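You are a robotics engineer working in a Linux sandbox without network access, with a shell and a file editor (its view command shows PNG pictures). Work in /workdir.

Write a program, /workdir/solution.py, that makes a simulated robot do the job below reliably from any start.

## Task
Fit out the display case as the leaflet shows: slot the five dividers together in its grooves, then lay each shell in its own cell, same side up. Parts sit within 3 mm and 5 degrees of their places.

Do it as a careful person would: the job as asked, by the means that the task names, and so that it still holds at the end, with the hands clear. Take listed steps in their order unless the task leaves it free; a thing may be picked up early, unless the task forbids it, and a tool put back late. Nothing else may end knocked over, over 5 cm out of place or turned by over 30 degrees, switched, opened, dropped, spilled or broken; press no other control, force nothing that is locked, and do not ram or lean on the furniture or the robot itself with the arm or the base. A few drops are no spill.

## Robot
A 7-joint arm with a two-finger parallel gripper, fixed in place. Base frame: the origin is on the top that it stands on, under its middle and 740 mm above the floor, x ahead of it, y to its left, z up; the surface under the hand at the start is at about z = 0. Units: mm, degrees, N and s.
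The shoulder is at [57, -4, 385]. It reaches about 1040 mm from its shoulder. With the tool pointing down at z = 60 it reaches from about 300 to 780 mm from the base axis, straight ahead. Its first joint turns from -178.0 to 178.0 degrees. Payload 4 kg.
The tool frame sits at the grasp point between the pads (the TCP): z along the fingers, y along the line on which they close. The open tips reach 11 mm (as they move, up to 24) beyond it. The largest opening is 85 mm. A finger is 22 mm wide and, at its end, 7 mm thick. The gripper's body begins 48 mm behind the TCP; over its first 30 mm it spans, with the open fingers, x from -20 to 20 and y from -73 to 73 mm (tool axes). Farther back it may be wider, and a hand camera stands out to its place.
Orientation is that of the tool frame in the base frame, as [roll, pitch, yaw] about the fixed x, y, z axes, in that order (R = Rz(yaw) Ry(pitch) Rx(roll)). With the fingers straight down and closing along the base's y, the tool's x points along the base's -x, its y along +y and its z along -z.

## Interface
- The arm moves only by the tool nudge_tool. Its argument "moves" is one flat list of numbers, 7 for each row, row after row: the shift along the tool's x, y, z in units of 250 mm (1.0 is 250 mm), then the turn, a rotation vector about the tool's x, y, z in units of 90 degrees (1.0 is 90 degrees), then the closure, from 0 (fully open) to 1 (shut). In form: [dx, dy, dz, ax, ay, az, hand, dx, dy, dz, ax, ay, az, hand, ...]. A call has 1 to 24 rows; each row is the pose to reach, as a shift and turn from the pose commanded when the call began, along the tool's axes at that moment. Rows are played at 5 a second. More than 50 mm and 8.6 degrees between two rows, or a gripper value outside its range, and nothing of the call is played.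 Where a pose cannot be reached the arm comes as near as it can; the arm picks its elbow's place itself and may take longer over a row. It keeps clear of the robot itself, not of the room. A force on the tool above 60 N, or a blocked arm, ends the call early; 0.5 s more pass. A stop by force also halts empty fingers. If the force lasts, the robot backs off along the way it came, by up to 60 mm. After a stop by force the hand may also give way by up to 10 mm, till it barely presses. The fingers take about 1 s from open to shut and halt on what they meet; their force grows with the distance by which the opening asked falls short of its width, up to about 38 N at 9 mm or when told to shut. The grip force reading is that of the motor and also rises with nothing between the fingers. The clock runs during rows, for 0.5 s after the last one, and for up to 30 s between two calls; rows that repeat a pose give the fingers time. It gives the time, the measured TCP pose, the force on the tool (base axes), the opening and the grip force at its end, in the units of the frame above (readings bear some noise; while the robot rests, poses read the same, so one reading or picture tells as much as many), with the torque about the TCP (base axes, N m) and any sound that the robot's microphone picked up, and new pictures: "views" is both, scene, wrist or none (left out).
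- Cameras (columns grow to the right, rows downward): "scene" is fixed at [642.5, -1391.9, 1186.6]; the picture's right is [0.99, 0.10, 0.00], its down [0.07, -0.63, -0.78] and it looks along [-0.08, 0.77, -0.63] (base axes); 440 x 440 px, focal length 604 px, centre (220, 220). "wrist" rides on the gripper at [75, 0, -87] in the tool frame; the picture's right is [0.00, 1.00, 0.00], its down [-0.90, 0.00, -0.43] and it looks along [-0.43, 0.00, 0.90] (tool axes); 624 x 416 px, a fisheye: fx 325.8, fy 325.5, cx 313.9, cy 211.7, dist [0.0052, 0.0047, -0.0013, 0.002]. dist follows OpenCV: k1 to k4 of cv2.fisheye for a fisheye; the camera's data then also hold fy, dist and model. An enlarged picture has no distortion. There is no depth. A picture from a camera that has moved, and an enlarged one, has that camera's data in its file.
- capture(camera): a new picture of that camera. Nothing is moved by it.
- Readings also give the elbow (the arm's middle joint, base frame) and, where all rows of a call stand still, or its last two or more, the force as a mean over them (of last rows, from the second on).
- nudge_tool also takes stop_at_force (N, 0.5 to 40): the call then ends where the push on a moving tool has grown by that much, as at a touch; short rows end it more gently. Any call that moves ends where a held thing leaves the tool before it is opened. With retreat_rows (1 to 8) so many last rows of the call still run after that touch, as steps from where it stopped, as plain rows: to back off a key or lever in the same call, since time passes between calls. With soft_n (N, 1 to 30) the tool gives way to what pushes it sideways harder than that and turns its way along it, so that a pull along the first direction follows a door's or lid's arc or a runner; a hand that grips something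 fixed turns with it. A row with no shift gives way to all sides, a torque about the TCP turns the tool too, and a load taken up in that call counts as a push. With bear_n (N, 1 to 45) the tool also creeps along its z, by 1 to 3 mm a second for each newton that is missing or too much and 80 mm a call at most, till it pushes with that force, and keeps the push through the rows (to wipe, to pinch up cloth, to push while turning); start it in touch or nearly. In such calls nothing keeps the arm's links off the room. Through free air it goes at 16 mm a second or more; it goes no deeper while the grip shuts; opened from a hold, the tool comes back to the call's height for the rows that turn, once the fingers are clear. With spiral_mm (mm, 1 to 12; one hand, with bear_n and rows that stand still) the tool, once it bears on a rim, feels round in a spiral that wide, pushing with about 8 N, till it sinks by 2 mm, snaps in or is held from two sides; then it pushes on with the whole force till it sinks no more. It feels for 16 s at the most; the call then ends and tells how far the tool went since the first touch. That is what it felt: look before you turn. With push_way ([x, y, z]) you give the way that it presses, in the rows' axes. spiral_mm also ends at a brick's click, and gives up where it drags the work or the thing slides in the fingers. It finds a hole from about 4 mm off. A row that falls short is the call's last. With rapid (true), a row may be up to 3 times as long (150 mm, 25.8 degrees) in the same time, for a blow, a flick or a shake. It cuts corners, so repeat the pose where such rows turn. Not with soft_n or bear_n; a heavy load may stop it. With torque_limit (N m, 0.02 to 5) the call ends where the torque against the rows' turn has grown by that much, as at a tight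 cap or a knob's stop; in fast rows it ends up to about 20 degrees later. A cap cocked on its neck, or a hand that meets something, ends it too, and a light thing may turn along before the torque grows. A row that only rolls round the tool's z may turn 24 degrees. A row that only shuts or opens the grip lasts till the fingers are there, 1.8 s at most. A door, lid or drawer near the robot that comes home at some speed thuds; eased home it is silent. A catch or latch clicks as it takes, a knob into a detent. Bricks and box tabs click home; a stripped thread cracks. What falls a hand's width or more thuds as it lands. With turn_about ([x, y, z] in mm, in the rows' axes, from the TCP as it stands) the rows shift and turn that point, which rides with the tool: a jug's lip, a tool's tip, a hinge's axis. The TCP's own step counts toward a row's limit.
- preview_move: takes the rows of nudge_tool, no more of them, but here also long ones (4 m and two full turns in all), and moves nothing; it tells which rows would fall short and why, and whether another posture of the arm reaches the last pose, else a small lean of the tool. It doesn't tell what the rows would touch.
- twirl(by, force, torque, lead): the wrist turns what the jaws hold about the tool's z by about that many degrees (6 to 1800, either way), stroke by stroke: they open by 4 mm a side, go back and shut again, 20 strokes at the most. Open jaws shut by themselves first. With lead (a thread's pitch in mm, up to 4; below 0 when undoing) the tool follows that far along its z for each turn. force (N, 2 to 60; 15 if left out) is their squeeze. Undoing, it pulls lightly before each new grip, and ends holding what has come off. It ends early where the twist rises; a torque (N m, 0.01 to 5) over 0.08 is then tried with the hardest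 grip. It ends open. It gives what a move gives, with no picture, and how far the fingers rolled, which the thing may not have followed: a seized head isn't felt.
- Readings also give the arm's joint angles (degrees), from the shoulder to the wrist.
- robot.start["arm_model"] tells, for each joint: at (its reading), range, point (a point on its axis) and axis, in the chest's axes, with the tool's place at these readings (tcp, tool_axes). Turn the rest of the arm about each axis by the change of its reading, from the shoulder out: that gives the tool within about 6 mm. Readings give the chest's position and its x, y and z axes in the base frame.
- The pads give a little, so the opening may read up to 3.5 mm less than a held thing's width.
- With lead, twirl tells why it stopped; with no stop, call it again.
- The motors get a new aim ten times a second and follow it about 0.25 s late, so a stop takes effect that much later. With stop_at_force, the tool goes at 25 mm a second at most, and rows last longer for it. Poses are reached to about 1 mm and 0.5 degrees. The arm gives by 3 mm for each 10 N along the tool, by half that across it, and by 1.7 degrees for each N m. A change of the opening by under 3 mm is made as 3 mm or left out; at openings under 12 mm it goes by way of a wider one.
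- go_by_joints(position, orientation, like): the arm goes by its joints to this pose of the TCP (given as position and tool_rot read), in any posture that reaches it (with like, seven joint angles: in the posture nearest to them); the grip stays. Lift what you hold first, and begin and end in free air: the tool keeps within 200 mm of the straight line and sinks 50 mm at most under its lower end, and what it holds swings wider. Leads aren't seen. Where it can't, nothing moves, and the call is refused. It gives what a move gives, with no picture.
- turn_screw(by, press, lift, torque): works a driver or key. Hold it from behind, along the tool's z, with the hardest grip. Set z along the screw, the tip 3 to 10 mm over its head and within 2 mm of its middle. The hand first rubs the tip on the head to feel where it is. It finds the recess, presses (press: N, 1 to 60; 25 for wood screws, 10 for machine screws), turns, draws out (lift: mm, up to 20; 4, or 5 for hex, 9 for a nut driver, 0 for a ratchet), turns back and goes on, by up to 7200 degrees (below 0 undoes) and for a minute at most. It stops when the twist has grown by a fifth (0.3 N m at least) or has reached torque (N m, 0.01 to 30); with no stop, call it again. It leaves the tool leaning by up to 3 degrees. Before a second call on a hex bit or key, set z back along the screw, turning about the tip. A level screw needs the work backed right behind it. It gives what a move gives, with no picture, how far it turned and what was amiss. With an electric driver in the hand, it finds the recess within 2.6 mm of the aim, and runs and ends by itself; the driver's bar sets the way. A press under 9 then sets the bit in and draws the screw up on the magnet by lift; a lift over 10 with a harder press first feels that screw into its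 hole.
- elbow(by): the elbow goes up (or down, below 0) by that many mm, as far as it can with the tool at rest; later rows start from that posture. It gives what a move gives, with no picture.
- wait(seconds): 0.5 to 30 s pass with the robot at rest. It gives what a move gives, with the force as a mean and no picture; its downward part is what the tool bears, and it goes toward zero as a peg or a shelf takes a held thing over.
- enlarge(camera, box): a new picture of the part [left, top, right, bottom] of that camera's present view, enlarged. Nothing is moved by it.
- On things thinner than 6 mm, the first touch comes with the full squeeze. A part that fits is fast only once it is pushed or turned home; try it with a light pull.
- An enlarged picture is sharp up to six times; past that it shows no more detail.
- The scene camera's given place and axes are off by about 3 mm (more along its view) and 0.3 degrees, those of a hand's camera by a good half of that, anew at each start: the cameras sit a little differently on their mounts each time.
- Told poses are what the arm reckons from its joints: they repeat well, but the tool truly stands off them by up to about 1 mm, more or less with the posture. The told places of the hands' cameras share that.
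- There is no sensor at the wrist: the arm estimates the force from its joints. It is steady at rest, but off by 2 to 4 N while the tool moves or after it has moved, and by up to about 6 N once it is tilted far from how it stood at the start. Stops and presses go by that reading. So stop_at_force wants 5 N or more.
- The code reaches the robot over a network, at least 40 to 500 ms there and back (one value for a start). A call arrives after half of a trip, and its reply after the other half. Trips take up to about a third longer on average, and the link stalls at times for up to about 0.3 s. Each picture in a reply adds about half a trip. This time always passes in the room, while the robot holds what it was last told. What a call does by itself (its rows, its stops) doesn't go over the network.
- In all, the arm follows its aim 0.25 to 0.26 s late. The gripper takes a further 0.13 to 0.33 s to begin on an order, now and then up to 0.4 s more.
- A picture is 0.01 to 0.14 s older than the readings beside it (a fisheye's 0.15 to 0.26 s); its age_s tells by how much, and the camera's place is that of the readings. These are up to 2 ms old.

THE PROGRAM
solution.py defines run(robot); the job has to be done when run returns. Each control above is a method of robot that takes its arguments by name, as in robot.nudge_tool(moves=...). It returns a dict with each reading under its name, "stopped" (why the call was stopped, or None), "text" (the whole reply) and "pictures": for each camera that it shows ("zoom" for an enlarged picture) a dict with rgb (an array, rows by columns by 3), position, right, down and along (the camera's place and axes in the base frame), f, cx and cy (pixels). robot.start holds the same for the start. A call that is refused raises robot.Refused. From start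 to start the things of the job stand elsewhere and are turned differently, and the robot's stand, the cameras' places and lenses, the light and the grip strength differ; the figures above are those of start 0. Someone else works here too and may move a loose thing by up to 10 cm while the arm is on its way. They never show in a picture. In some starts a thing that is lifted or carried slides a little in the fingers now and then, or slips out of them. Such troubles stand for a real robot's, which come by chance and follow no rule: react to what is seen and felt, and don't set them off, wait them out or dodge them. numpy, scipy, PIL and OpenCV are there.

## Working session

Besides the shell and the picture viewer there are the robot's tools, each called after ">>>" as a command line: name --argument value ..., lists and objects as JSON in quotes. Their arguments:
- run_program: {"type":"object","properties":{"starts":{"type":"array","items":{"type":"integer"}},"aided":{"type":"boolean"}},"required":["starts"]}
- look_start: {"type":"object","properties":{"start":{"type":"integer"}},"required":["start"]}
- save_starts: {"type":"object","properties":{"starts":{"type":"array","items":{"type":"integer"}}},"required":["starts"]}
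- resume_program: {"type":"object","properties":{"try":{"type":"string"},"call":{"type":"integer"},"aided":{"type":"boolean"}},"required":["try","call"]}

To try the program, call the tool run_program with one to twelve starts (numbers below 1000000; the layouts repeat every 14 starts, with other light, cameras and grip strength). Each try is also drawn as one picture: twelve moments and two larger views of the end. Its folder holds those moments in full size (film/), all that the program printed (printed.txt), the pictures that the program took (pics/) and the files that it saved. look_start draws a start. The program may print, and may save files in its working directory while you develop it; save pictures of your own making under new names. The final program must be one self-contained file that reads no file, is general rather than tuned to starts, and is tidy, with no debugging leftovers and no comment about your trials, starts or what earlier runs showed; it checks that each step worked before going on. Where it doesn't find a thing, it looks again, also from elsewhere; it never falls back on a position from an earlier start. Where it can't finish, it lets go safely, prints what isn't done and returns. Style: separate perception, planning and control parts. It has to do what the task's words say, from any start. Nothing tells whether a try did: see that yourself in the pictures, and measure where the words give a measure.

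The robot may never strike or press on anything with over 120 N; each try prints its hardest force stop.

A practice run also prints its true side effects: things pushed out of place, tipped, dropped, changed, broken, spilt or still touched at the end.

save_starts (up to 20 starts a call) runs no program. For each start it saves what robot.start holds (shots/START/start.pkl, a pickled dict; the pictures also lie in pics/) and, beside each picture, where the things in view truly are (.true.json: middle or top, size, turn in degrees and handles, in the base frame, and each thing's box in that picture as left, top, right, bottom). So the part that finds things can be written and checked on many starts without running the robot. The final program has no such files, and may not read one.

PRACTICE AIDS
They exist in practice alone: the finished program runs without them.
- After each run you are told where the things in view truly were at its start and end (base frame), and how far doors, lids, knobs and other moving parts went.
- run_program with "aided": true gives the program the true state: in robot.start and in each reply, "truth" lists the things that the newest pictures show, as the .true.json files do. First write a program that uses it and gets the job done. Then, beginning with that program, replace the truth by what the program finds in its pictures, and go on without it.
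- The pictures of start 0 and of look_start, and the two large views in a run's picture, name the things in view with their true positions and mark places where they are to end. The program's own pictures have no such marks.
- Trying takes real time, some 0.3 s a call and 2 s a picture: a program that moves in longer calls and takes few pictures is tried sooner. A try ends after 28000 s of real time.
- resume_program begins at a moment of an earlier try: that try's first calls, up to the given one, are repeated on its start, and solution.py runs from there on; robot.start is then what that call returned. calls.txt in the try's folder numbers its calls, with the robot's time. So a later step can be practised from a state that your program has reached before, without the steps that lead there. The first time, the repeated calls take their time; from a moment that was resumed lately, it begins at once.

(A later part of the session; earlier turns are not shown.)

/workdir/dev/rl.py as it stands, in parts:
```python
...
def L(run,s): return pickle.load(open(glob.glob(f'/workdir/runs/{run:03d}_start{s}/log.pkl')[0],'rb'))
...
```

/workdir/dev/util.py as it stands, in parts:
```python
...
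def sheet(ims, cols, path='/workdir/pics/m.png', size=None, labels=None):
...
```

View /workdir/runs/045_start585/film.png

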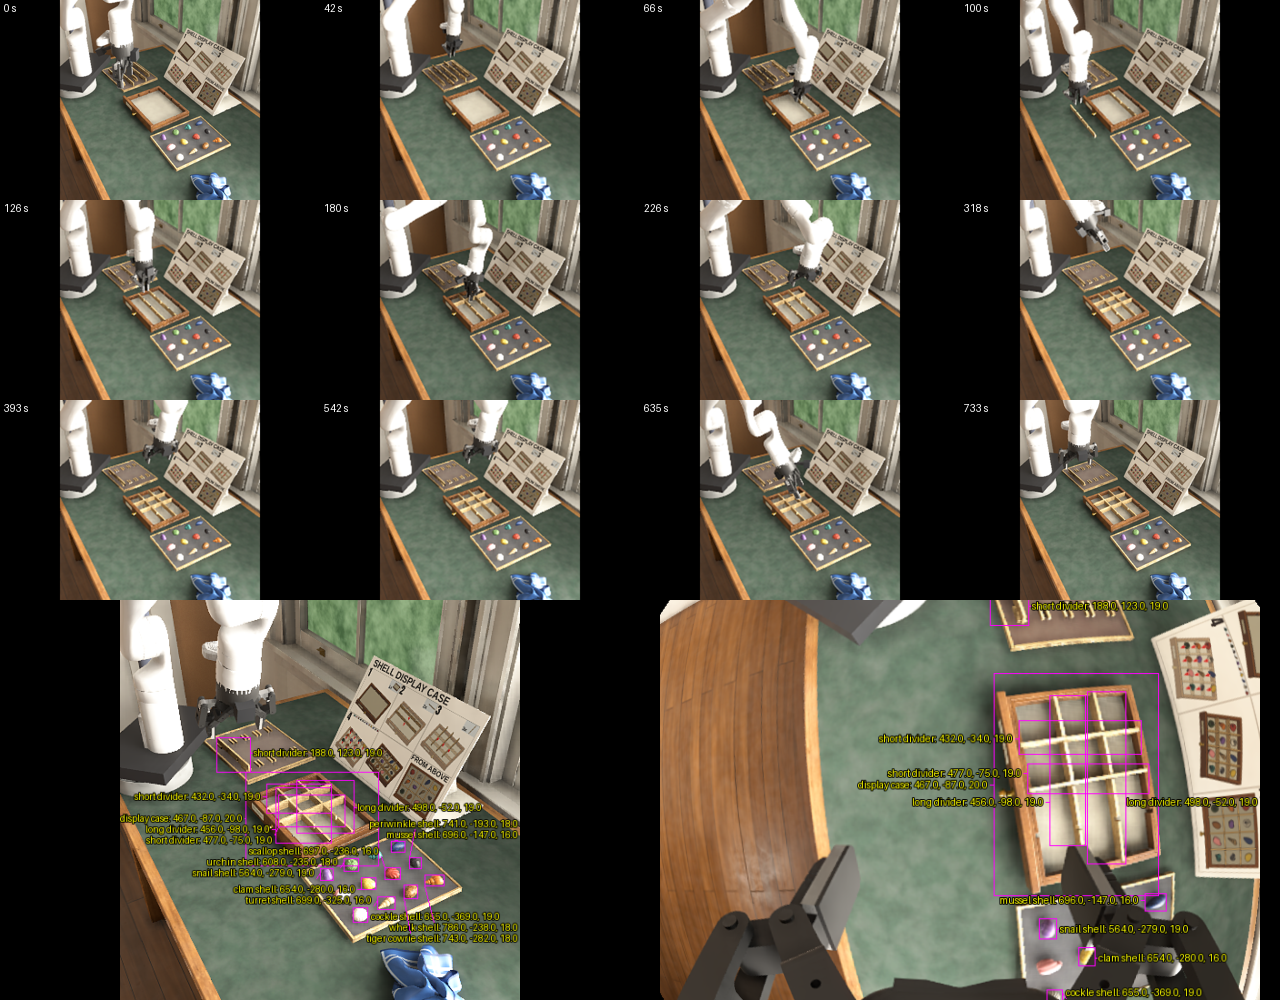

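```bash
cd /workdir/dev; cat ../src/24_edges.py ../src/26_divider.py ../src/27_stray.py; cat rl.py util.py
```

```text
# ---------------------------------------------------------------------------------------------
# Perception: fitting edges
# ---------------------------------------------------------------------------------------------

LEAVING_DARK_WOOD = (-1.0, 1.0, 0.0)
LEAVING_LIGHT_WOOD = (-1.0, -0.3, 1.0)
ANY_CHANGE_OF_TONE = (0.0, 0.0, 0.0)
DEEP_SHADOW = 70.0
ENOUGH_SUPPORT = 0.38
MOUNT_SPREAD = np.array([1.7, 1.7, 2.5, 0.2, 0.2, 0.2])


def edge(start, end, normal, contrast, spacing=6.0):
    """Rows of samples along a level edge: point, normal, colour weights and half a sample's length."""
    start, end = np.array(start, float), np.array(end, float)
    length = np.linalg.norm(end - start)
    count = max(1, round(length / spacing))
    points = start + (np.arange(count)[:, None] + 0.5) / count * (end - start)
    return np.hstack([points, np.tile([*normal, 0.0, *contrast, 0.4 * length / count], (count, 1))])


def vertex(before, peak, after):
    """Where the parabola through three samples peaks, in steps from the middle one."""
    return 0.5 * (after - before) / np.maximum(2 * peak - before - after, 1e-6)


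class Trace:
    """Where a view shows the edge samples of a thing expected at `frame`."""

    def __init__(self, view, frame, samples, reach, held=False):
        points, normals = frame.world(samples[:, :3]), samples[:, 3:6] @ frame.axes.T
        margin = min(reach, 3.0) * normals
        seen = view.sees(points + margin, held) & view.sees(points - margin, held)
        self.view, self.sought, self.found = view, samples[seen], np.zeros(seen.sum(), bool)
        self.samples, self.rays, self.pixel = np.zeros((0, 10)), np.zeros((0, 3)), np.zeros(0)
        if seen.any():
            self._search(frame, points[seen], normals[seen], reach)

    def _search(self, frame, points, normals, reach):
        pixel = self.view.footprint(points)
        step = max(np.median(pixel) / 2, 0.1)
        count = int(reach / step) + 1
        across = np.arange(-count - 6, count + 7) * step
        along = np.cross(frame.axes[:, 2], normals) * self.sought[:, 9:]
        lines = points[:, None] + across[:, None] * normals[:, None]
        colours = np.mean([self.view.sample(lines + t * along[:, None]) for t in np.linspace(-1, 1, 7)], axis=0)
        change, shading = (gaussian_filter1d(values, 2.0, axis=1, order=1)[:, 6:-6]
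                           for values in (colours, tones(colours) * (200.0, 200.0, 60.0)))
        slope = np.where(self.sought[:, None, 6:9].any(axis=-1),
                         np.einsum("nkc,nc->nk", change, self.sought[:, 6:9]), np.linalg.norm(shading, axis=-1))
        rows, best = np.arange(len(points)), slope[:, 1:-1].argmax(1) + 1
        before, peak, after = (slope[rows, best + d] for d in (-1, 0, 1))
        offset = (best - count + vertex(before, peak, after)) * step
        self.found = (peak > 0.6) & (peak >= before) & (peak >= after)
        self.samples, self.pixel = self.sought[self.found], np.maximum(pixel[self.found], 0.25)
        self.rays = self.view.camera.local((points + offset[:, None] * normals)[self.found])

    def misfit(self, frame, camera=None):
        """Distance of each traced point from its edge, in pixels, were the thing at `frame`."""
        camera = frame.inverse() * (camera or self.view.camera)
        rays = self.rays @ camera.axes.T
        hits = camera.at + rays * ((self.samples[:, 2] - camera.at[2]) / rays[:, 2])[:, None]
        return np.sum((hits - self.samples[:, :3]) * self.samples[:, 3:6], axis=1) / self.pixel

    def agreeing(self, frame, pixels=1.5):
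        """Which of the visible samples agree with `frame`."""
        mask = self.found.copy()
        mask[self.found] = np.abs(self.misfit(frame)) < pixels
        return mask

    def support(self, frame, pixels=1.5):
        return self.agreeing(frame, pixels).sum() / max(len(self.sought), 1)

    def support_both_ways(self, frame):
        """The share of agreeing samples along the axis where it is least; those lost in shadow don't count."""
        agreeing = self.agreeing(frame)
        if not agreeing.any():
            return 0.0
        lit = self.view.sample(frame.world(self.sought[None, :, :3]))[0].max(axis=-1) > DEEP_SHADOW
        axes = np.abs(self.sought[:, 3:5])
        return np.min((agreeing @ axes + 2.0) / ((agreeing | lit) @ axes + 4.0)) * min(1.0, agreeing.sum() / 40)


def solve(misfit, spread, start=None):
    """Robust least squares for parameters that scatter about zero by `spread`."""
    spread = np.asarray(spread, float)
    values = np.zeros(len(spread)) if start is None else np.array(start, float)
    for _ in range(10):
        errors = misfit(values)
        if len(errors) == 0:
            break
        slopes = np.column_stack([(misfit(values + 1e-3 * unit) - errors) / 1e-3 for unit in np.eye(len(values))])
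        weights = 1.0 / (1.0 + (errors / max(1.0, 3.0 * np.median(np.abs(errors)))) ** 2) ** 2
        normal = slopes.T @ (slopes * weights[:, None]) + np.diag(spread ** -2)
        values -= np.linalg.solve(normal, slopes.T @ (weights * errors) + values / spread ** 2)
    return values


def case_edges(eye):
    """Outlines of the case's walls as a camera at `eye` (case frame) sees them.

    An inner face that shows as a thin strip is left out, since its foot can't be told from its top.
    """
    (out_u, out_v), rows = CASE_OUTSIDE, []
    for side in (-1, 1):
        z = CASE_RIM if side * eye[0] < out_u else 0.0
        rows.append(edge((side * out_u, -95, z), (side * out_u, 95, z), (side, 0), LEAVING_DARK_WOOD))
        for out, half in (((side, 0), (0, 80)), ((0, side), (110, 0))):
            middle = np.multiply(out, CASE_INSIDE)
            strip = (middle - eye[:2]) @ out * (CASE_RIM - FLOOR) / (eye[2] - CASE_RIM)
            if not 0.0 < strip < 4.0:
                z = FLOOR if strip > 0.0 else CASE_RIM
                rows.append(edge((*(middle - half), z), (*(middle + half), z), np.negative(out), LEAVING_DARK_WOOD))
    z = CASE_RIM if eye[1] < out_v else 0.0
    rows.append(edge((-125, out_v, z), (125, out_v, z), (0, 1), LEAVING_DARK_WOOD))
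    _, front, top = FRONT_PANEL
    z = top if eye[1] > front else 0.0
    rows.append(edge((-125, front, z), (125, front, z), (0, -1), LEAVING_DARK_WOOD))
    return np.vstack(rows)


def rack_edges(eye):
    """Outlines of the rack's rim as a camera at `eye` (rack frame) sees them."""
    rows = []
    for out, across in (([1, 0], [0, 1]), ([-1, 0], [0, 1]), ([0, 1], [1, 0]), ([0, -1], [1, 0])):
        out, half = np.array(out), np.multiply(across, RACK_SIZE) / 2 - np.multiply(across, 10.0)
        outer = out * RACK_SIZE / 2
        inner = outer - RIM_WIDTH * out
        z = RIM_TOP if (eye[:2] - outer) @ out < 0 else 0.0
        rows.append(edge((*(outer - half), z), (*(outer + half), z), out, LEAVING_LIGHT_WOOD))
        z = FLOOR if (eye[:2] - inner) @ out < 0 else RIM_TOP
        rows.append(edge((*(inner - half), z), (*(inner + half), z), -out, LEAVING_LIGHT_WOOD))
    return np.vstack(rows)


def fit_edges(view, frame, edges, doubt, held=False):
    """Refines the frame of the case or the rack, which may be off by `doubt`; gives it and its support.

    The height is fitted too, though not kept: an error in it would make opposite walls disagree.
    """
    samples, values = edges(frame.local(view.camera.at)), np.zeros(4)
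    for reach in [r for r in (12.0, 6.0, 3.0) if r <= 3.0 * doubt] + [2.0, 1.5]:
        trace = Trace(view, frame * Pose.flat(*values), samples, reach, held)
        values = solve(lambda v: trace.misfit(frame * Pose.flat(*v)), [doubt, doubt, doubt / 2, 0.7], values)
    fit_edges.z = values[3]  #D
    return frame * Pose.flat(*values[:3]), trace.support_both_ways(frame * Pose.flat(*values))


def fit_mount(views, case):
    """How the hand camera sits on its mount, from views of the case under different headings.

    Gives the mount, the case's frame and the support in the view that agrees least.
    """
    def cameras(values):
        slips = values[9:].reshape(-1, 3)
        return [view.remounted(values[3:9]).camera.shifted(slip) for view, slip in zip(views, slips)]

    def misfits(values):
        frame = case * Pose.flat(*values[:3])
        return [trace.misfit(frame, camera) for trace, camera in zip(traces, cameras(values))]

    spread = np.concatenate([[5.0, 5.0, 2.0], MOUNT_SPREAD, np.full(3 * len(views), 0.3)])
    values = np.zeros(len(spread))
    for reach in (9.0, 4.0, 2.0):
        frame = case * Pose.flat(*values[:3])
        traces = [Trace(view.remounted(values[3:9]), frame, case_edges(frame.local(view.camera.at)), reach)
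                  for view in views]
        values = solve(lambda v: np.concatenate(misfits(v)), spread, values)
    support = min(np.sum(np.abs(errors) < 1.5) / max(len(trace.sought), 1)
                  for trace, errors in zip(traces, misfits(values)))
    print('mount', values.round(2).tolist(), round(support, 2))  #D
    return values[3:9], case * Pose.flat(*values[:3]), support


# ---------------------------------------------------------------------------------------------
# Perception: dividers (frame: origin in the middle of the top face, x along it)
# ---------------------------------------------------------------------------------------------

def divider_sides(length, eye, contrast):
    """Outlines of a standing divider as a camera at `eye` (its own frame) sees them."""
    rows, half = [], length / 2 - 2.0
    for sign in (-1, 1):
        side = sign * DIVIDER_THICKNESS / 2
        z = 0.0 if sign * (eye[1] - side) < 0 else -DIVIDER_HEIGHT
        rows.append(edge((-half, side, z), (half, side, z), (0, sign), contrast, 4.0))
    return np.vstack(rows)


def fit_divider(view, divider, length, doubt, contrast=LEAVING_LIGHT_WOOD):
    """Refines a divider's frame sideways and in yaw; gives the frame and its support."""
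    values = np.zeros(2)
    for reach in [r for r in (12.0, 4.0) if r <= 3.0 * doubt] + [1.5, 1.0]:
        frame = divider * Pose.flat(0, *values)
        trace = Trace(view, frame, divider_sides(length, frame.local(view.camera.at), contrast), reach)
        values = solve(lambda v: trace.misfit(divider * Pose.flat(0, *v)), [doubt, doubt / 2], values)
    divider = divider * Pose.flat(0, *values)
    return divider, trace.support(divider) * min(1.0, len(trace.sought) / 20)


def end_offset(view, divider, length, reach):
    """How far along itself the divider lies from its frame, by its -x end; None if that is not clearly seen.

    Up to the end, the divider's line looks like what lies beside it; from there on it looks like the divider.
    """
    step, probe = 0.1, 30
    offsets = np.arange(-reach, reach + 6.0, step)
    x, y = np.meshgrid(offsets - length / 2, [-1.0, 0.0, 1.0, -4.5, 4.5])
    points = divider.world(np.dstack([x, y, np.zeros_like(x)]))
    colours = view.sample(points)
    on_line = colours[:3].mean(0)
    beside = on_line.clip(colours[3:].min(0), colours[3:].max(0))
    wood = np.median(on_line[offsets > reach], axis=0)
    unlike_wood, unlike_beside = (np.linalg.norm(on_line - other, axis=-1) for other in (wood, beside))
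    votes = np.clip((unlike_wood - unlike_beside) / 70.0, -1.0, 1.0) * view.sees(points[1])
    end = np.cumsum(votes).argmax() + 1
    clarity = min(votes[:end][-probe:].sum(), -votes[end:][:probe].sum()) / probe
    return float(offsets[end] - step / 2) if clarity > 0.65 else None


# ---------------------------------------------------------------------------------------------
# Perception: a divider that has fallen or been moved
# ---------------------------------------------------------------------------------------------

STRAY_LEVEL = 15.0
OVEREXPOSED = 248.0
FELT_SPREAD = (0.09, 0.12, 0.9)
MOUNTING_PLATE = Block(Pose([0.0, 0.0, PLATE_TOP]), (*2 * PLATE_CORNER, 21.0), False)


def pale_wood(picture, reddest):
    """From 1 where the tones, against the felt's, are those of a divider to -1 where they are not."""
    red, blue, light = np.moveaxis(picture, -1, 0)
    margins = [0.15 * (light - 0.75) - blue - 0.055, reddest - red, red - 0.08, light + 0.4]
    wood = np.clip(np.min(margins, axis=0) / 0.04, -1.0, 1.0).astype(np.float32)
    return cv2.morphologyEx(wood, cv2.MORPH_OPEN, np.ones((3, 3)))


def glare(picture, burnt):
    """Where the tones, against the felt's, show something narrow so bright that its colour is washed out."""
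    red, blue, light = np.moveaxis(picture, -1, 0)
    bright = (light > 0.65) & (blue < 0.11) & ((red > 0.06) | burnt)
    return cv2.morphologyEx(bright.astype(np.uint8), cv2.MORPH_TOPHAT, np.ones((33, 33))) > 0


def bare_felt(view, felt):
    """Points where the view shows the felt, a little away from other things and from the table's wooden border."""
    points, colours, valid = view.plan(Pose([*view.camera.at[:2], 0.0]), (700.0, 700.0), 4.0)
    is_felt = valid & np.all(np.abs(tones(colours) - felt) < FELT_SPREAD, axis=-1)
    return points[cv2.erode(is_felt.astype(np.uint8), np.ones((5, 5))) > 0]


class WoodMap:
    """A view redrawn on a level plane in millimetre steps: 1 for pale wood, -1 for none, 0 where it can't tell."""

    def __init__(self, view, plane, half_size, felt, leaflet, known):
        self.plane, self.eye, self.middle = plane, plane.local(view.camera.at), np.round(half_size)
        points, colours, valid = view.plan(plane, half_size, 1.0)
        self.values = np.zeros(valid.shape, np.float32)
        picture, burnt = tones(colours) - felt, colours[..., 1] > OVEREXPOSED
        pale, dark = ([block.corners for block in known if block.pale == kind] for kind in (True, False))
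        on_dark = self._cover([MOUNTING_PLATE.corners, *dark])
        wood = pale_wood(picture, np.where(on_dark, 0.37, 0.48))
        wood = np.where(on_dark | burnt, wood.clip(0.0), wood)
        wood[glare(picture, burnt) & ~self._cover([MOUNTING_PLATE.corners, np.vstack(dark)])] = 1.0
        on_table = self._cover([np.vstack([bare_felt(view, felt), *pale, *dark])])
        valid &= on_table & ~self._cover(pale) & (leaflet.local(points)[..., 1] < -22.0)
        self.values[valid] = wood[valid]
        self.running_sum = np.cumsum(self.values, axis=0)

    def _cover(self, bodies):
        covered = np.zeros(self.values.shape, np.uint8)
        for corners in bodies:
            cv2.fillConvexPoly(covered, self.outline(corners).round().astype(np.int32), 1)
        return cv2.dilate(covered, np.ones((5, 5))) > 0

    def places(self, points):
        """Columns and rows at which these points show."""
        rays = self.plane.local(points) - self.eye
        return (self.eye[:2] - rays[:, :2] * self.eye[2] / rays[:, 2:] + self.middle).astype(np.float32)

    def outline(self, corners):
        return cv2.convexHull(self.places(corners))[:, 0]

    def total(self, block):
        """Sum of the values within the block's outline."""
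        corners = self.outline(block.corners)
        sides = np.roll(corners, -1, axis=0) - corners
        points = corners[:, None] + sides[:, None] * np.arange(0.005, 1.0, 0.01, dtype=np.float32)[:, None]
        sums = cv2.remap(self.running_sum, points[..., 0], points[..., 1] - 0.5, cv2.INTER_LINEAR,
                         borderMode=cv2.BORDER_REPLICATE)
        return float(-sums.mean(axis=1) @ sides[:, 0])


def find_bar(wood, length, span):
    """The level frame of the best bar of unexplained wood within `span` of the map's middle; None if there is none."""
    half = np.array([span + length / 2, span + DIVIDER_HEIGHT]).astype(int)
    best, frame = 1.2 * length, None
    for yaw in np.arange(-90.0, 90.0, 1.5):
        spin = turn("z", yaw)[:2, :2]
        turned = cv2.warpAffine(wood.values, np.column_stack([spin, wood.middle - spin @ half]),
                                tuple(map(int, 2 * half + 1)), flags=cv2.INTER_LINEAR | cv2.WARP_INVERSE_MAP)
        for width in (7, 21):
            sums = cv2.matchTemplate(turned, np.ones((width, int(length) | 1), np.float32), cv2.TM_CCORR)
            _, total, _, place = cv2.minMaxLoc(sums)
            if total > best:
                at = spin @ (place - np.array(sums.shape[::-1]) // 2)
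                best, frame = total, wood.plane * Pose.flat(*at, yaw)
    return frame


def fit_stray(maps, divider):
    """The divider's frame, in any posture, from maps that lie along it; None if they don't show it."""
    def frame_at(values):
        return maps[0].plane * Pose(values[:3], turn("ZYX", values[3:])) * MIDDLE.inverse()

    def misfit(values):
        block, askew = divider.block(frame_at(values)), np.sin(np.radians(2.0 * values[5])) ** 2
        return 3.0 * divider.length * askew - sum(wood.total(block) for wood in maps)

    bounds = [(-30, 30), (-16, 16), (1.0 - STRAY_LEVEL, 55.0 - STRAY_LEVEL), (-5, 5), (-18, 18), (-120, 120)]
    result = differential_evolution(misfit, bounds, tol=1e-3, seed=0, polish=False)
    frame = frame_at(result.x)
    print('   stray', result.x.round(1), [round(wood.total(divider.block(frame)) / divider.length, 1) for wood in maps], result.nfev)  #D
    return frame if sorted(wood.total(divider.block(frame)) for wood in maps)[-2] >= 2.5 * divider.length else None


def match_notches(maps, divider, frame):
    """A flat divider's frame, turned and shifted to agree with its notches, and whether they showed clearly."""
    sides = [[side * Pose([shift, 0.0, 0.0]) for shift in range(-24, 25)] for side in (frame, rolled(frame, 180.0))]
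    evidence = np.array([[notch_evidence(maps, divider, each) for each in side] for side in sides])
    side, shift = np.unravel_index(evidence.argmax(), evidence.shape)
    print('   notches', evidence.max(1).round(), shift - 24)  #D
    return sides[side][shift], evidence.max() > 1.5 * evidence[1 - side].max() + 20.0


def notch_evidence(maps, divider, frame):
    """How much less wood the maps show at the notches of a flat divider than next to them."""
    def wood_at(points):
        patches = [Block(frame * Pose(point + 4.0 * UP), (4.0, 0.0, 8.0)) for point in points]
        return sum(wood.total(patch) for wood, patch in product(maps, patches))

    beside = np.array([7.0, 0.0, 0.0])
    return (wood_at(divider.notches + beside) + wood_at(divider.notches - beside)) / 2 - wood_at(divider.notches)
from prog import *
import pickle,glob
np.set_printoptions(suppress=True,linewidth=200)
def L(run,s): return pickle.load(open(glob.glob(f'/workdir/runs/{run:03d}_start{s}/log.pkl')[0],'rb'))
def pose(r): return Pose(r['position'],turn('xyz',r['tool_rot']))
def rv(R): return Rotation.from_matrix(R).as_rotvec(degrees=True)
def view(log,i,mount=np.zeros(6)):
    n,k,r=log[i]; j=i
    while 'position' not in log[j][2]: j-=1
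    p=r['pictures']; pic=p.get('zoom') or p.get('wrist')
    return View(pic,pose(log[j][2]),log[j][2]['gripper_width']).remounted(np.array(mount))
import numpy as np, cv2, pickle, json, glob
def load(run):
    return pickle.load(open(glob.glob(f'/workdir/runs/{run:03d}_*/log.pkl')[0],'rb'))
def sheet(ims, cols, path='/workdir/pics/m.png', size=None, labels=None):
    if size: ims=[cv2.resize(i,(size,int(size*i.shape[0]/i.shape[1])),interpolation=cv2.INTER_AREA if size<i.shape[1] else cv2.INTER_CUBIC) for i in ims]
    ims=[np.dstack([i]*3) if i.ndim==2 else i for i in ims]
    h=max(i.shape[0] for i in ims); w=max(i.shape[1] for i in ims)
    rows=-(-len(ims)//cols); W=np.zeros((rows*h,cols*w,3),np.uint8)
    for k,i in enumerate(ims):
        y,x=(k//cols)*h,(k%cols)*w; W[y:y+i.shape[0],x:x+i.shape[1]]=np.clip(i,0,255)
        if labels: cv2.putText(W,str(labels[k]),(x+4,y+16),0,0.5,(255,255,0),1,cv2.LINE_AA)
    cv2.imwrite(path,W[...,::-1])
def project(pic,P):
    P=np.asarray(P,float); A=np.array([pic['right'],pic['down'],pic['along']]); c=(P-pic['position'])@A.T
    if pic.get('model')=='fisheye':
        r=np.hypot(c[...,0],c[...,1])+1e-9; t=np.arctan2(r,c[...,2]); k=pic['dist']
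        d=t*(1+k[0]*t**2+k[1]*t**4+k[2]*t**6+k[3]*t**8)
        return np.stack([pic['f']*d*c[...,0]/r+pic['cx'],pic['fy']*d*c[...,1]/r+pic['cy']],-1)
    return np.stack([pic['f']*c[...,0]/c[...,2]+pic['cx'],pic['f']*c[...,1]/c[...,2]+pic['cy']],-1)
def ray(pic,uv):
    uv=np.asarray(uv,float); A=np.array([pic['right'],pic['down'],pic['along']])
    x=(uv[...,0]-pic['cx'])/pic['f']; y=(uv[...,1]-pic['cy'])/pic.get('fy',pic['f'])
    if pic.get('model')=='fisheye':
        d=np.hypot(x,y)+1e-12; t=d.copy(); k=pic['dist']
        for _ in range(5): t=d/(1+k[0]*t**2+k[1]*t**4+k[2]*t**6+k[3]*t**8)
        c=np.stack([np.sin(t)*x/d,np.sin(t)*y/d,np.cos(t)],-1)
    else: c=np.stack([x,y,np.ones_like(x)],-1)
    c=c@A; return c/np.linalg.norm(c,axis=-1,keepdims=True)
def hit(pic,uv,z):
    r=ray(pic,uv); return pic['position']+r*((z-pic['position'][2])/r[...,2:3])
def ortho(pic,c,z,hw,hh,res,yaw=0):
    u=np.arange(-hw,hw+1e-6,res); v=np.arange(hh,-hh-1e-6,-res); U,V=np.meshgrid(u,v); a=np.radians(yaw)
    P=np.stack([c[0]+U*np.cos(a)-V*np.sin(a),c[1]+U*np.sin(a)+V*np.cos(a),U*0+z],-1)
    m=project(pic,P).astype(np.float32)
    return cv2.remap(pic['rgb'],m[...,0],m[...,1],cv2.INTER_CUBIC)
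```

```bash
cd /workdir/dev; grep mount ../runs/045_start585/out.txt; cat > q12.py <<'E'
from rl import *
from util import sheet
log=L(45,585)
ims=[];lab=[]
for i in (139,223,234,240):
    for j in range(i,i-4,-1):
        r=log[j][2]
        if isinstance(r,dict) and r.get('pictures',{}).get('wrist'):
            ims.append(r['pictures']['wrist']['rgb']);lab.append(j);break
sheet(ims,2,labels=lab,size=800)
E
python3 q12.py; grep -h "seated" ../runs/03[4-9]*/out.txt ../runs/045*/out.txt | awk '{print $4}' | sort -n | head -30 | tr '\n' ' '; ls -la ../runs/*/log.pkl | wc -l
```

```text
[16 32s] mount [0.11, -3.27, -0.13, -0.3, 2.12, -0.32, -0.11, 0.04, 0.08, -0.44, 0.15, -0.3, 0.33, 0.32, 0.01, 0.13, 0.05, 0.0, -0.01, -0.51, 0.12] 0.95
0.45 0.46 0.48 0.54 0.54 0.56 0.57 0.64 0.68 0.71 0.71 0.78 0.82 0.84 0.86 0.9 0.9 0.91 0.93 0.93 0.93 0.93 0.95 0.95 0.96 0.96 0.96 0.96 0.96 0.97 41
```

View /workdir/pics/m.png

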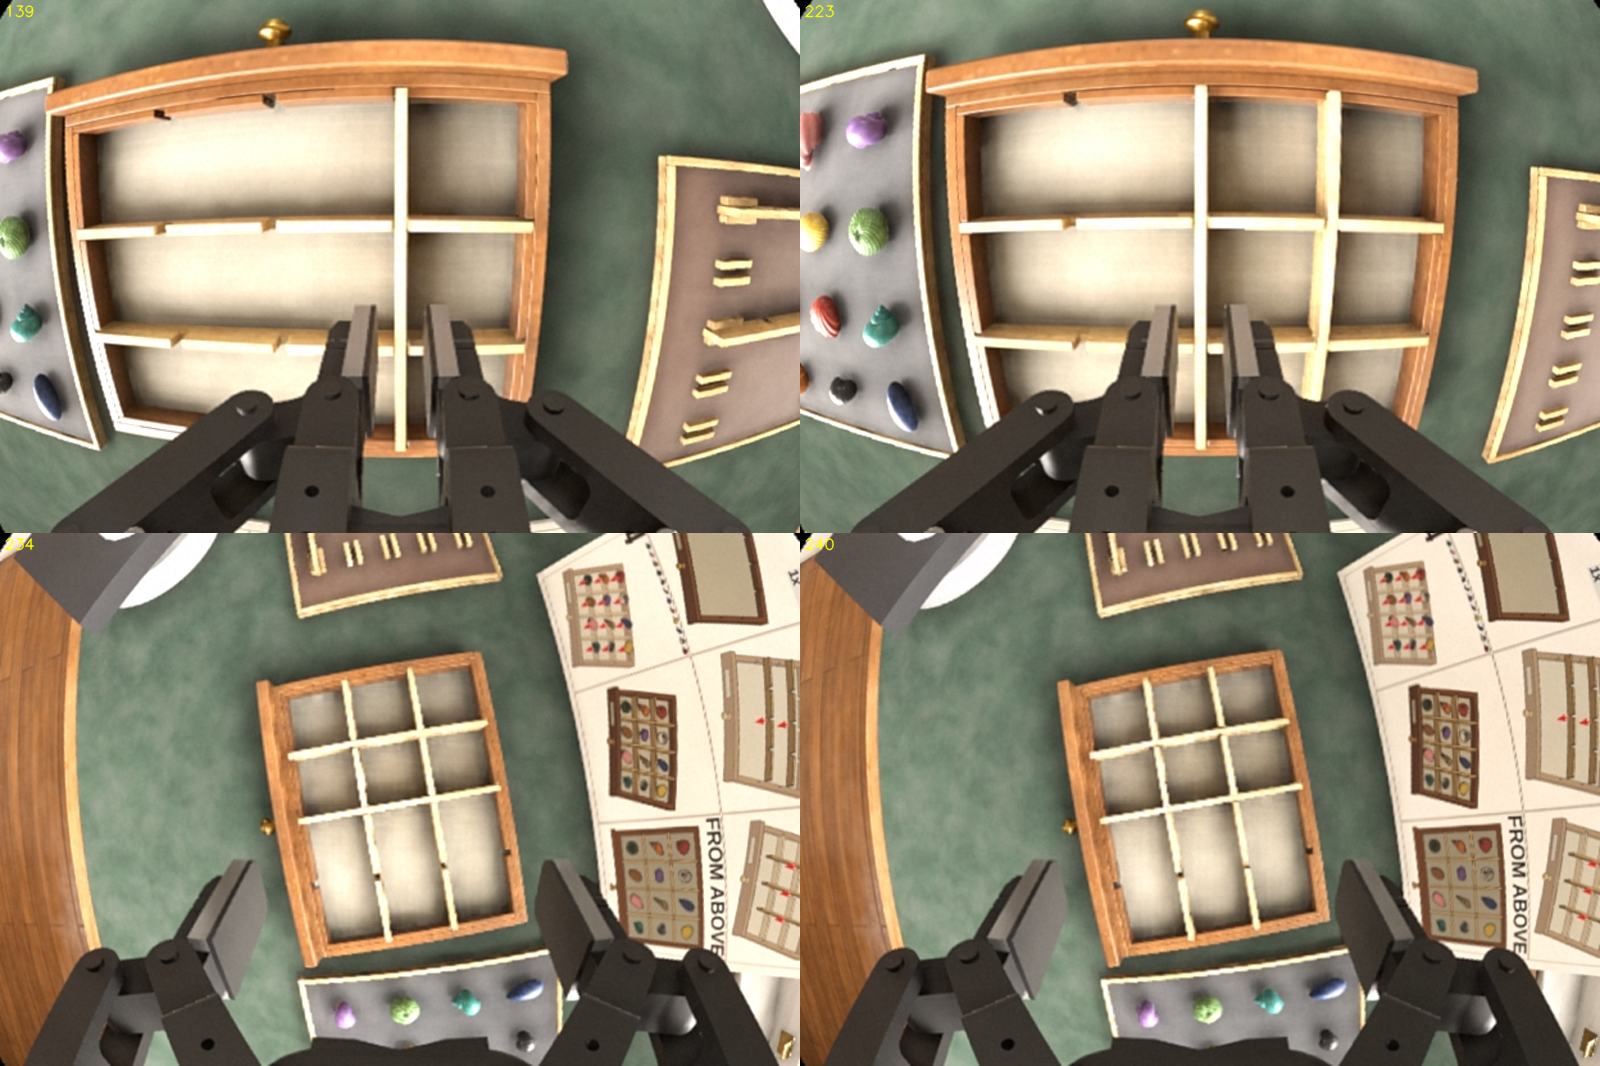

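```bash
cd /workdir/dev; ls -la ../runs/*/log.pkl | awk '{print $9, int($5/1e6)}' | sed 's/..\/runs\///; s/\/log.pkl//' | tr '\n' ';'; cat ../src/20_view.py ../src/11_blocks.py; sed -n 1,137p ../src/10_head.py; cat replay2.py | head -60
```

```text
006_start7 28;008_start0 0;008_start12 0;008_start13 0;008_start6 0;009_start3 13;010_start7 0;012_start101 13;012_start104 13;012_start111 7;013_start101 20;013_start102 16;014_start105 32;014_start106 32;014_start110 32;015_start200 27;015_start203 23;016_start200 14;017_start200 2;020_start304 16;020_start307 22;021_start0 3;022_start303 20;022_start307 20;023_start301 34;023_start305 6;024_start412 28;028_start414 11;029_start411 9;031_start411 38;031_start414 39;031_start415 37;032_start411 5;033_start415 6;042_start574 39;043_start575 28;044_start574 19;045_start584 201;045_start585 120;045_start586 188;045_start587 263;
# ---------------------------------------------------------------------------------------------
# Perception: pictures
# ---------------------------------------------------------------------------------------------

class View:
    """A picture with its camera. `hand` and `opening` tell where the fingers hide things."""

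    def __init__(self, picture, hand=None, opening=FULL_OPENING):
        self.rgb = np.asarray(picture["rgb"], np.float32)
        self.focal = np.array([picture["f"], picture.get("fy", picture["f"])], float)
        self.centre = np.array([picture["cx"], picture["cy"]], float)
        self.fisheye = np.array(picture["dist"], float) if picture.get("model") == "fisheye" else None
        axes = np.array([picture[name] for name in ("right", "down", "along")], float).T
        self.told = Pose(picture["position"], Rotation.from_matrix(axes).as_matrix())
        self.camera = self.told
        self.hand = hand
        self.opening = opening

    def remounted(self, mount):
        """The same picture, with its camera shifted and tilted by the six numbers of `mount`."""
        view = copy.copy(self)
        view.camera = self.told * Pose(mount[:3], Rotation.from_rotvec(mount[3:], degrees=True).as_matrix())
        return view

    def pixels(self, points):
        local = self.camera.local(points)
        if self.fisheye is None:
            plane = local[..., :2] / np.maximum(local[..., 2:], 1e-3)
        else:
            radius = np.linalg.norm(local[..., :2], axis=-1, keepdims=True) + 1e-9
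            angle = np.arctan2(radius, local[..., 2:])
            plane = local[..., :2] / radius * angle * np.polyval([*self.fisheye[::-1], 1.0], angle ** 2)
        return plane * self.focal + self.centre

    def sample(self, points):
        """Colours seen toward a two-dimensional array of points."""
        pixels = np.clip(self.pixels(points), -9.0, 9999.0).astype(np.float32)
        return cv2.remap(self.rgb, pixels[..., 0], pixels[..., 1], cv2.INTER_CUBIC,
                         borderMode=cv2.BORDER_REPLICATE).clip(0.0, 255.0)

    def sees(self, points, held=False):
        """Which points lie inside the picture and are not hidden by the hand."""
        pixels = self.pixels(points)
        inside = np.all((pixels > 2) & (pixels < np.array(self.rgb.shape[1::-1]) - 3), axis=-1)
        if self.hand is None:
            return inside
        rays = self.hand.local(points) - CAMERA_OFFSET
        tip, half = tip_depth(self.opening), self.opening / 2
        for x in (12.0, 0.0, -12.0):
            crossing = CAMERA_OFFSET + rays * ((x - CAMERA_OFFSET[0]) / np.minimum(rays[..., :1], -1e-3))
            side, depth = np.abs(crossing[..., 1]), crossing[..., 2]
            outer = half + np.where(depth > tip - 32.0, 18.0, 75.0)
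            inside &= ~(((depth < tip + 4.0) & (side > half - 2.5) & (side < outer)) | (depth < -38.0))
        if held:
            inside &= np.abs(rays[..., 1]) > 0.07 * np.linalg.norm(rays, axis=-1)
        return inside

    def footprint(self, points):
        """Size of one pixel at these points."""
        return np.linalg.norm(np.asarray(points) - self.camera.at, axis=-1) / self.focal[0]

    def plan(self, frame, half_size, pitch):
        """The picture redrawn on the plane of `frame`, rows along its v: points, colours, validity."""
        steps = [np.arange(-round(half / pitch), round(half / pitch) + 1) * pitch for half in half_size]
        u, v = np.meshgrid(*steps)
        points = frame.world(np.dstack([u, v, np.zeros_like(u)]))
        return points, self.sample(points), self.sees(points)


def tones(rgb):
    """Redness, blueness and brightness on a log scale, where a change of light is an offset."""
    logs = np.log(np.asarray(rgb, np.float32) + 8.0)
    return np.stack([logs[..., 0] - logs[..., 1], logs[..., 2] - logs[..., 1], logs.mean(-1)], -1)


def exposed(tone, gain):
    """The tones that a colour shows once it is brighter by `gain`, where a channel may be cut off."""
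    red, blue, light = tone
    logs = np.array([red, 0.0, blue]) + light + gain - (red + blue) / 3
    return tones(np.minimum(np.exp(logs) - 8.0, 255.0))


def likeness(picture, tone, spread):
    return np.exp(-0.5 * np.sum(((picture - tone) / spread) ** 2, axis=-1))

# ---------------------------------------------------------------------------------------------
# The dividers, and the things on the table as blocks
# ---------------------------------------------------------------------------------------------

@dataclass(frozen=True)
class Block:
    """A box whose frame lies in the middle of its top, with x along it. `pale` blocks are of the dividers' wood."""
    frame: Pose
    size: tuple
    pale: bool = True

    @property
    def corners(self):
        return self.frame.world(np.array(list(product((-0.5, 0.5), (-0.5, 0.5), (-1.0, 0.0)))) * self.size)

    @property
    def top(self):
        """Points along both edges and the middle of the top."""
        lines = [segment(*np.array([[-0.5, y, 0.0], [0.5, y, 0.0]]) * self.size) for y in (-0.5, 0.0, 0.5)]
        return self.frame.world(np.vstack(lines))


@dataclass(frozen=True)
class Divider:
    """A divider's slot in the rack and its seat in the case. Its own frame is that of its block."""
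    name: str
    length: float
    slot: Pose
    seat: Pose

    def block(self, frame):
        return Block(frame, (self.length, DIVIDER_THICKNESS, DIVIDER_HEIGHT))

    @property
    def notches(self):
        """Middles of the notches: a long divider has them in its upper half, a short one in its lower."""
        steps, depth = ((-1.0, 0.0, 1.0), 0.25) if self.length == LONG else ((-0.5, 0.5), 0.75)
        return np.array([[step * CELL_PITCH, 0.0, -depth * DIVIDER_HEIGHT] for step in steps])

    @property
    def hover(self):
        """Height above the seat at which it just clears the walls, and the long dividers if it is short."""
        return (CASE_RIM if self.length == LONG else DIVIDER_TOP) - FLOOR + 3.0


MIDDLE = Pose([0.0, 0.0, -DIVIDER_HEIGHT / 2])
END_FOR_END = Pose.flat(0.0, 0.0, 180.0)


def rolled(frame, angle):
    """A divider's frame after it has rolled about its centre line."""
    return frame * MIDDLE * Pose(np.zeros(3), turn("x", angle)) * MIDDLE.inverse()


def is_upright(frame):
    return abs(frame.axes[2, 1]) < np.sqrt(0.5)


def standing(u, v, yaw=0.0):
    return Pose.flat(u, v, yaw, DIVIDER_TOP)


DIVIDERS = (
    Divider("back long divider", LONG, standing(0.0, 40.0), standing(0.0, CELL_PITCH / 2)),
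    Divider("front long divider", LONG, standing(0.0, -40.0), standing(0.0, -CELL_PITCH / 2)),
    Divider("left short divider", SHORT, standing(0.0, 80.0), standing(-CELL_PITCH, 0.0, 90.0)),
    Divider("middle short divider", SHORT, standing(0.0, 0.0), standing(0.0, 0.0, 90.0)),
    Divider("right short divider", SHORT, standing(0.0, -80.0), standing(CELL_PITCH, 0.0, 90.0)))


def walls(frame, outside, width, top, pale):
    """Four blocks that bound a rectangle with the half sizes `outside`."""
    sides = ((0.0, *outside), (180.0, *outside), (90.0, *outside[::-1]), (-90.0, *outside[::-1]))
    return [Block(frame * Pose.flat(0.0, 0.0, yaw) * Pose([0.0, out - width / 2, top]), (2 * half, width, top), pale)
            for yaw, half, out in sides]


def fixed_blocks(case, rack, tray):
    """The case with its panel and knob, the rack's clips and the two rims."""
    half, face, top = FRONT_PANEL
    back = -CASE_OUTSIDE[1]
    blocks = walls(case, CASE_OUTSIDE, CASE_OUTSIDE[0] - CASE_INSIDE[0], CASE_RIM, False)
    blocks += [Block(case * Pose([0.0, (face + back) / 2, top]), (2 * half, back - face, top), False),
               Block(case * Pose.flat(0.0, face - 11.0, 90.0, 28.0), (22.0, 14.0, 14.0))]
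    blocks += [Block(rack * Pose([i * CLIP_PLACE[0], slot + j * CLIP_PLACE[1], FLOOR + CLIP_SIZE[2]]), CLIP_SIZE)
               for (slot, _), i, j in product(RACK_SLOTS, (-1, 1), (-1, 1))]
    for frame, size in ((rack, RACK_SIZE), (tray, TRAY_SIZE)):
        blocks += walls(frame, np.divide(size, 2), RIM_WIDTH, RIM_TOP, True)
    return blocks


"""Fits out the shell display case: two long dividers, three short ones, then twelve shells.

Units are mm, degrees and N. A hand's "heading" is the compass direction of its -x axis (the
hand camera rides on the opposite side); "lean" tips the wrist toward the heading.
"""
import copy
from contextlib import suppress
from dataclasses import dataclass
from functools import cached_property
from itertools import islice, product

import cv2
import numpy as np
from scipy.ndimage import gaussian_filter1d
from scipy.optimize import differential_evolution
from scipy.spatial import cKDTree
from scipy.spatial.transform import Rotation

# ---------------------------------------------------------------------------------------------
# The parts and the leaflet's plan
# ---------------------------------------------------------------------------------------------

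FLOOR = 8.0  # inside the case, the rack and the tray

# Case frame: origin in the middle of the inside, u along the long walls, v away from the knob.
CASE_INSIDE = (119.9, 89.3)
CASE_OUTSIDE = (131.4, 100.9)
CASE_RIM = 25.7
FRONT_PANEL = (135.5, -112.4, 39.2)  # half its length, v of its face, its top
CELL_PITCH = 61.0

DIVIDER_THICKNESS = 5.0
DIVIDER_HEIGHT = 22.0
LONG, SHORT = 247.0, 186.0
DIVIDER_TOP = FLOOR + DIVIDER_HEIGHT

# The rack and the tray are shallow boards with a rim; the rack holds each divider in two clips.
RACK_SIZE = (270.5, 219.5)
RACK_SLOTS = ((-80.0, SHORT), (-40.0, LONG), (0.0, SHORT), (40.0, LONG), (80.0, SHORT))
CLIP_SIZE, CLIP_PLACE = (30.0, 5.0, 8.0), (75.0, 5.4)
TRAY_SIZE = (207.0, 268.0)
RIM_WIDTH, RIM_TOP = 4.0, 12.0
LEAFLET_LEAN = 28.0

# The hand, in tool axes.
CAMERA_OFFSET = np.array([75.0, 0.0, -87.0])
CAMERA_PITCH = 25.5
FULL_OPENING = 85.2
PAD_WIDTH = 22.0
# A finger's pad, its backing and its knuckle: distance from the tip, half width and thickness.
FINGER_PARTS = ((-1.0, PAD_WIDTH / 2, 7.5), (6.5, 7.0, 13.3), (38.0, 14.0, 30.0))

PLATE_CORNER, PLATE_TOP = np.array([120.0, 220.0]), 97.0  # the robot's mounting plate, which may overhang the rack


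# ---------------------------------------------------------------------------------------------
# Geometry
# ---------------------------------------------------------------------------------------------

UP = np.array([0.0, 0.0, 1.0])


def wrap(angle, period=360.0):
    return (angle + period / 2) % period - period / 2


def turn(axis, angle):
    return Rotation.from_euler(axis, angle, degrees=True).as_matrix()


def direction(angle):
    return np.array([np.cos(np.radians(angle)), np.sin(np.radians(angle)), 0.0])


def bearing(vector):
    return float(np.degrees(np.arctan2(vector[1], vector[0])))


def segment(start, end):
    """Points from `start` to `end`, about a millimetre apart."""
    return np.linspace(start, end, int(np.linalg.norm(np.subtract(end, start))) + 2)


def tip_depth(opening):
    """How far the fingertips reach beyond the TCP at this opening."""
    return np.sqrt(57.13 ** 2 - (opening / 2 - 4.93) ** 2) - 32.04


class Pose:
    """A rigid frame: `at` is its origin and the columns of `axes` are its axes."""

    def __init__(self, at, axes=np.eye(3)):
        self.at = np.array(at, float)
        self.axes = np.array(axes, float)

    @staticmethod
    def flat(x, y, yaw, z=0.0):
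        return Pose([x, y, z], turn("z", yaw))

    @staticmethod
    def hand(at, heading, lean=0.0):
        return Pose(at, turn("z", heading) @ turn("y", lean) @ np.diag([-1.0, 1.0, -1.0]))

    @property
    def yaw(self):
        return bearing(self.axes[:, 0])

    @property
    def heading(self):
        return bearing(self.axes[:, 1]) - 90.0

    def __mul__(self, other):
        return Pose(self.world(other.at), self.axes @ other.axes)

    def inverse(self):
        return Pose(-self.at @ self.axes, self.axes.T)

    def world(self, points):
        return np.asarray(points, float) @ self.axes.T + self.at

    def local(self, points):
        return (np.asarray(points, float) - self.at) @ self.axes

    def shifted(self, shift):
        return Pose(self.at + shift, self.axes)

    def raised(self, height):
        return self.shifted(height * UP)

    def swung(self, angle, pivot):
        """This frame turned about the vertical through `pivot`."""
        spin = turn("z", angle)
        return Pose(spin @ (self.at - pivot) + pivot, spin @ self.axes)


WORLD = Pose(np.zeros(3))

# replays a whole run and records every refit_case call
import sys, pickle, io, contextlib, importlib, numpy as np
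import replay
from replay import Fake, Stop
def collect(path,P):
    log=pickle.load(open(path,'rb')); rob=Fake(log); out=[]
    orig=P.Bench.refit_case
    def rc(self,view,doubt,held=False):
        before=self.case; r=orig(self,view,doubt,held)
        out.append(dict(call=rob.i,who=sys._getframe(1).f_code.co_name,doubt=doubt,held=held,ok=r,before=(before.at,before.axes),after=(self.case.at,self.case.axes),mount=self.arm.mount,seated=len(self.seated)))
        return r
    P.Bench.refit_case=rc
    try:
        with contextlib.redirect_stdout(io.StringIO()): P.fit_out(P.Bench(P.Arm(rob)),[p.name for p in P.DIVIDERS+P.SHELLS])
        why='ret'
    except Stop as e: why=str(e)
    except Exception as e: why=repr(e)
    P.Bench.refit_case=orig
    return out,why
if __name__=='__main__':
    for d in sys.argv[1:]:
        P=importlib.import_module('prog038' if '038_' in d else 'prog037')
        out,why=collect(d+'/log.pkl',P); pickle.dump(out,open(d+'/cases.pkl','wb')); print(d[8:],len(out),why,end='; ',flush=True)
```

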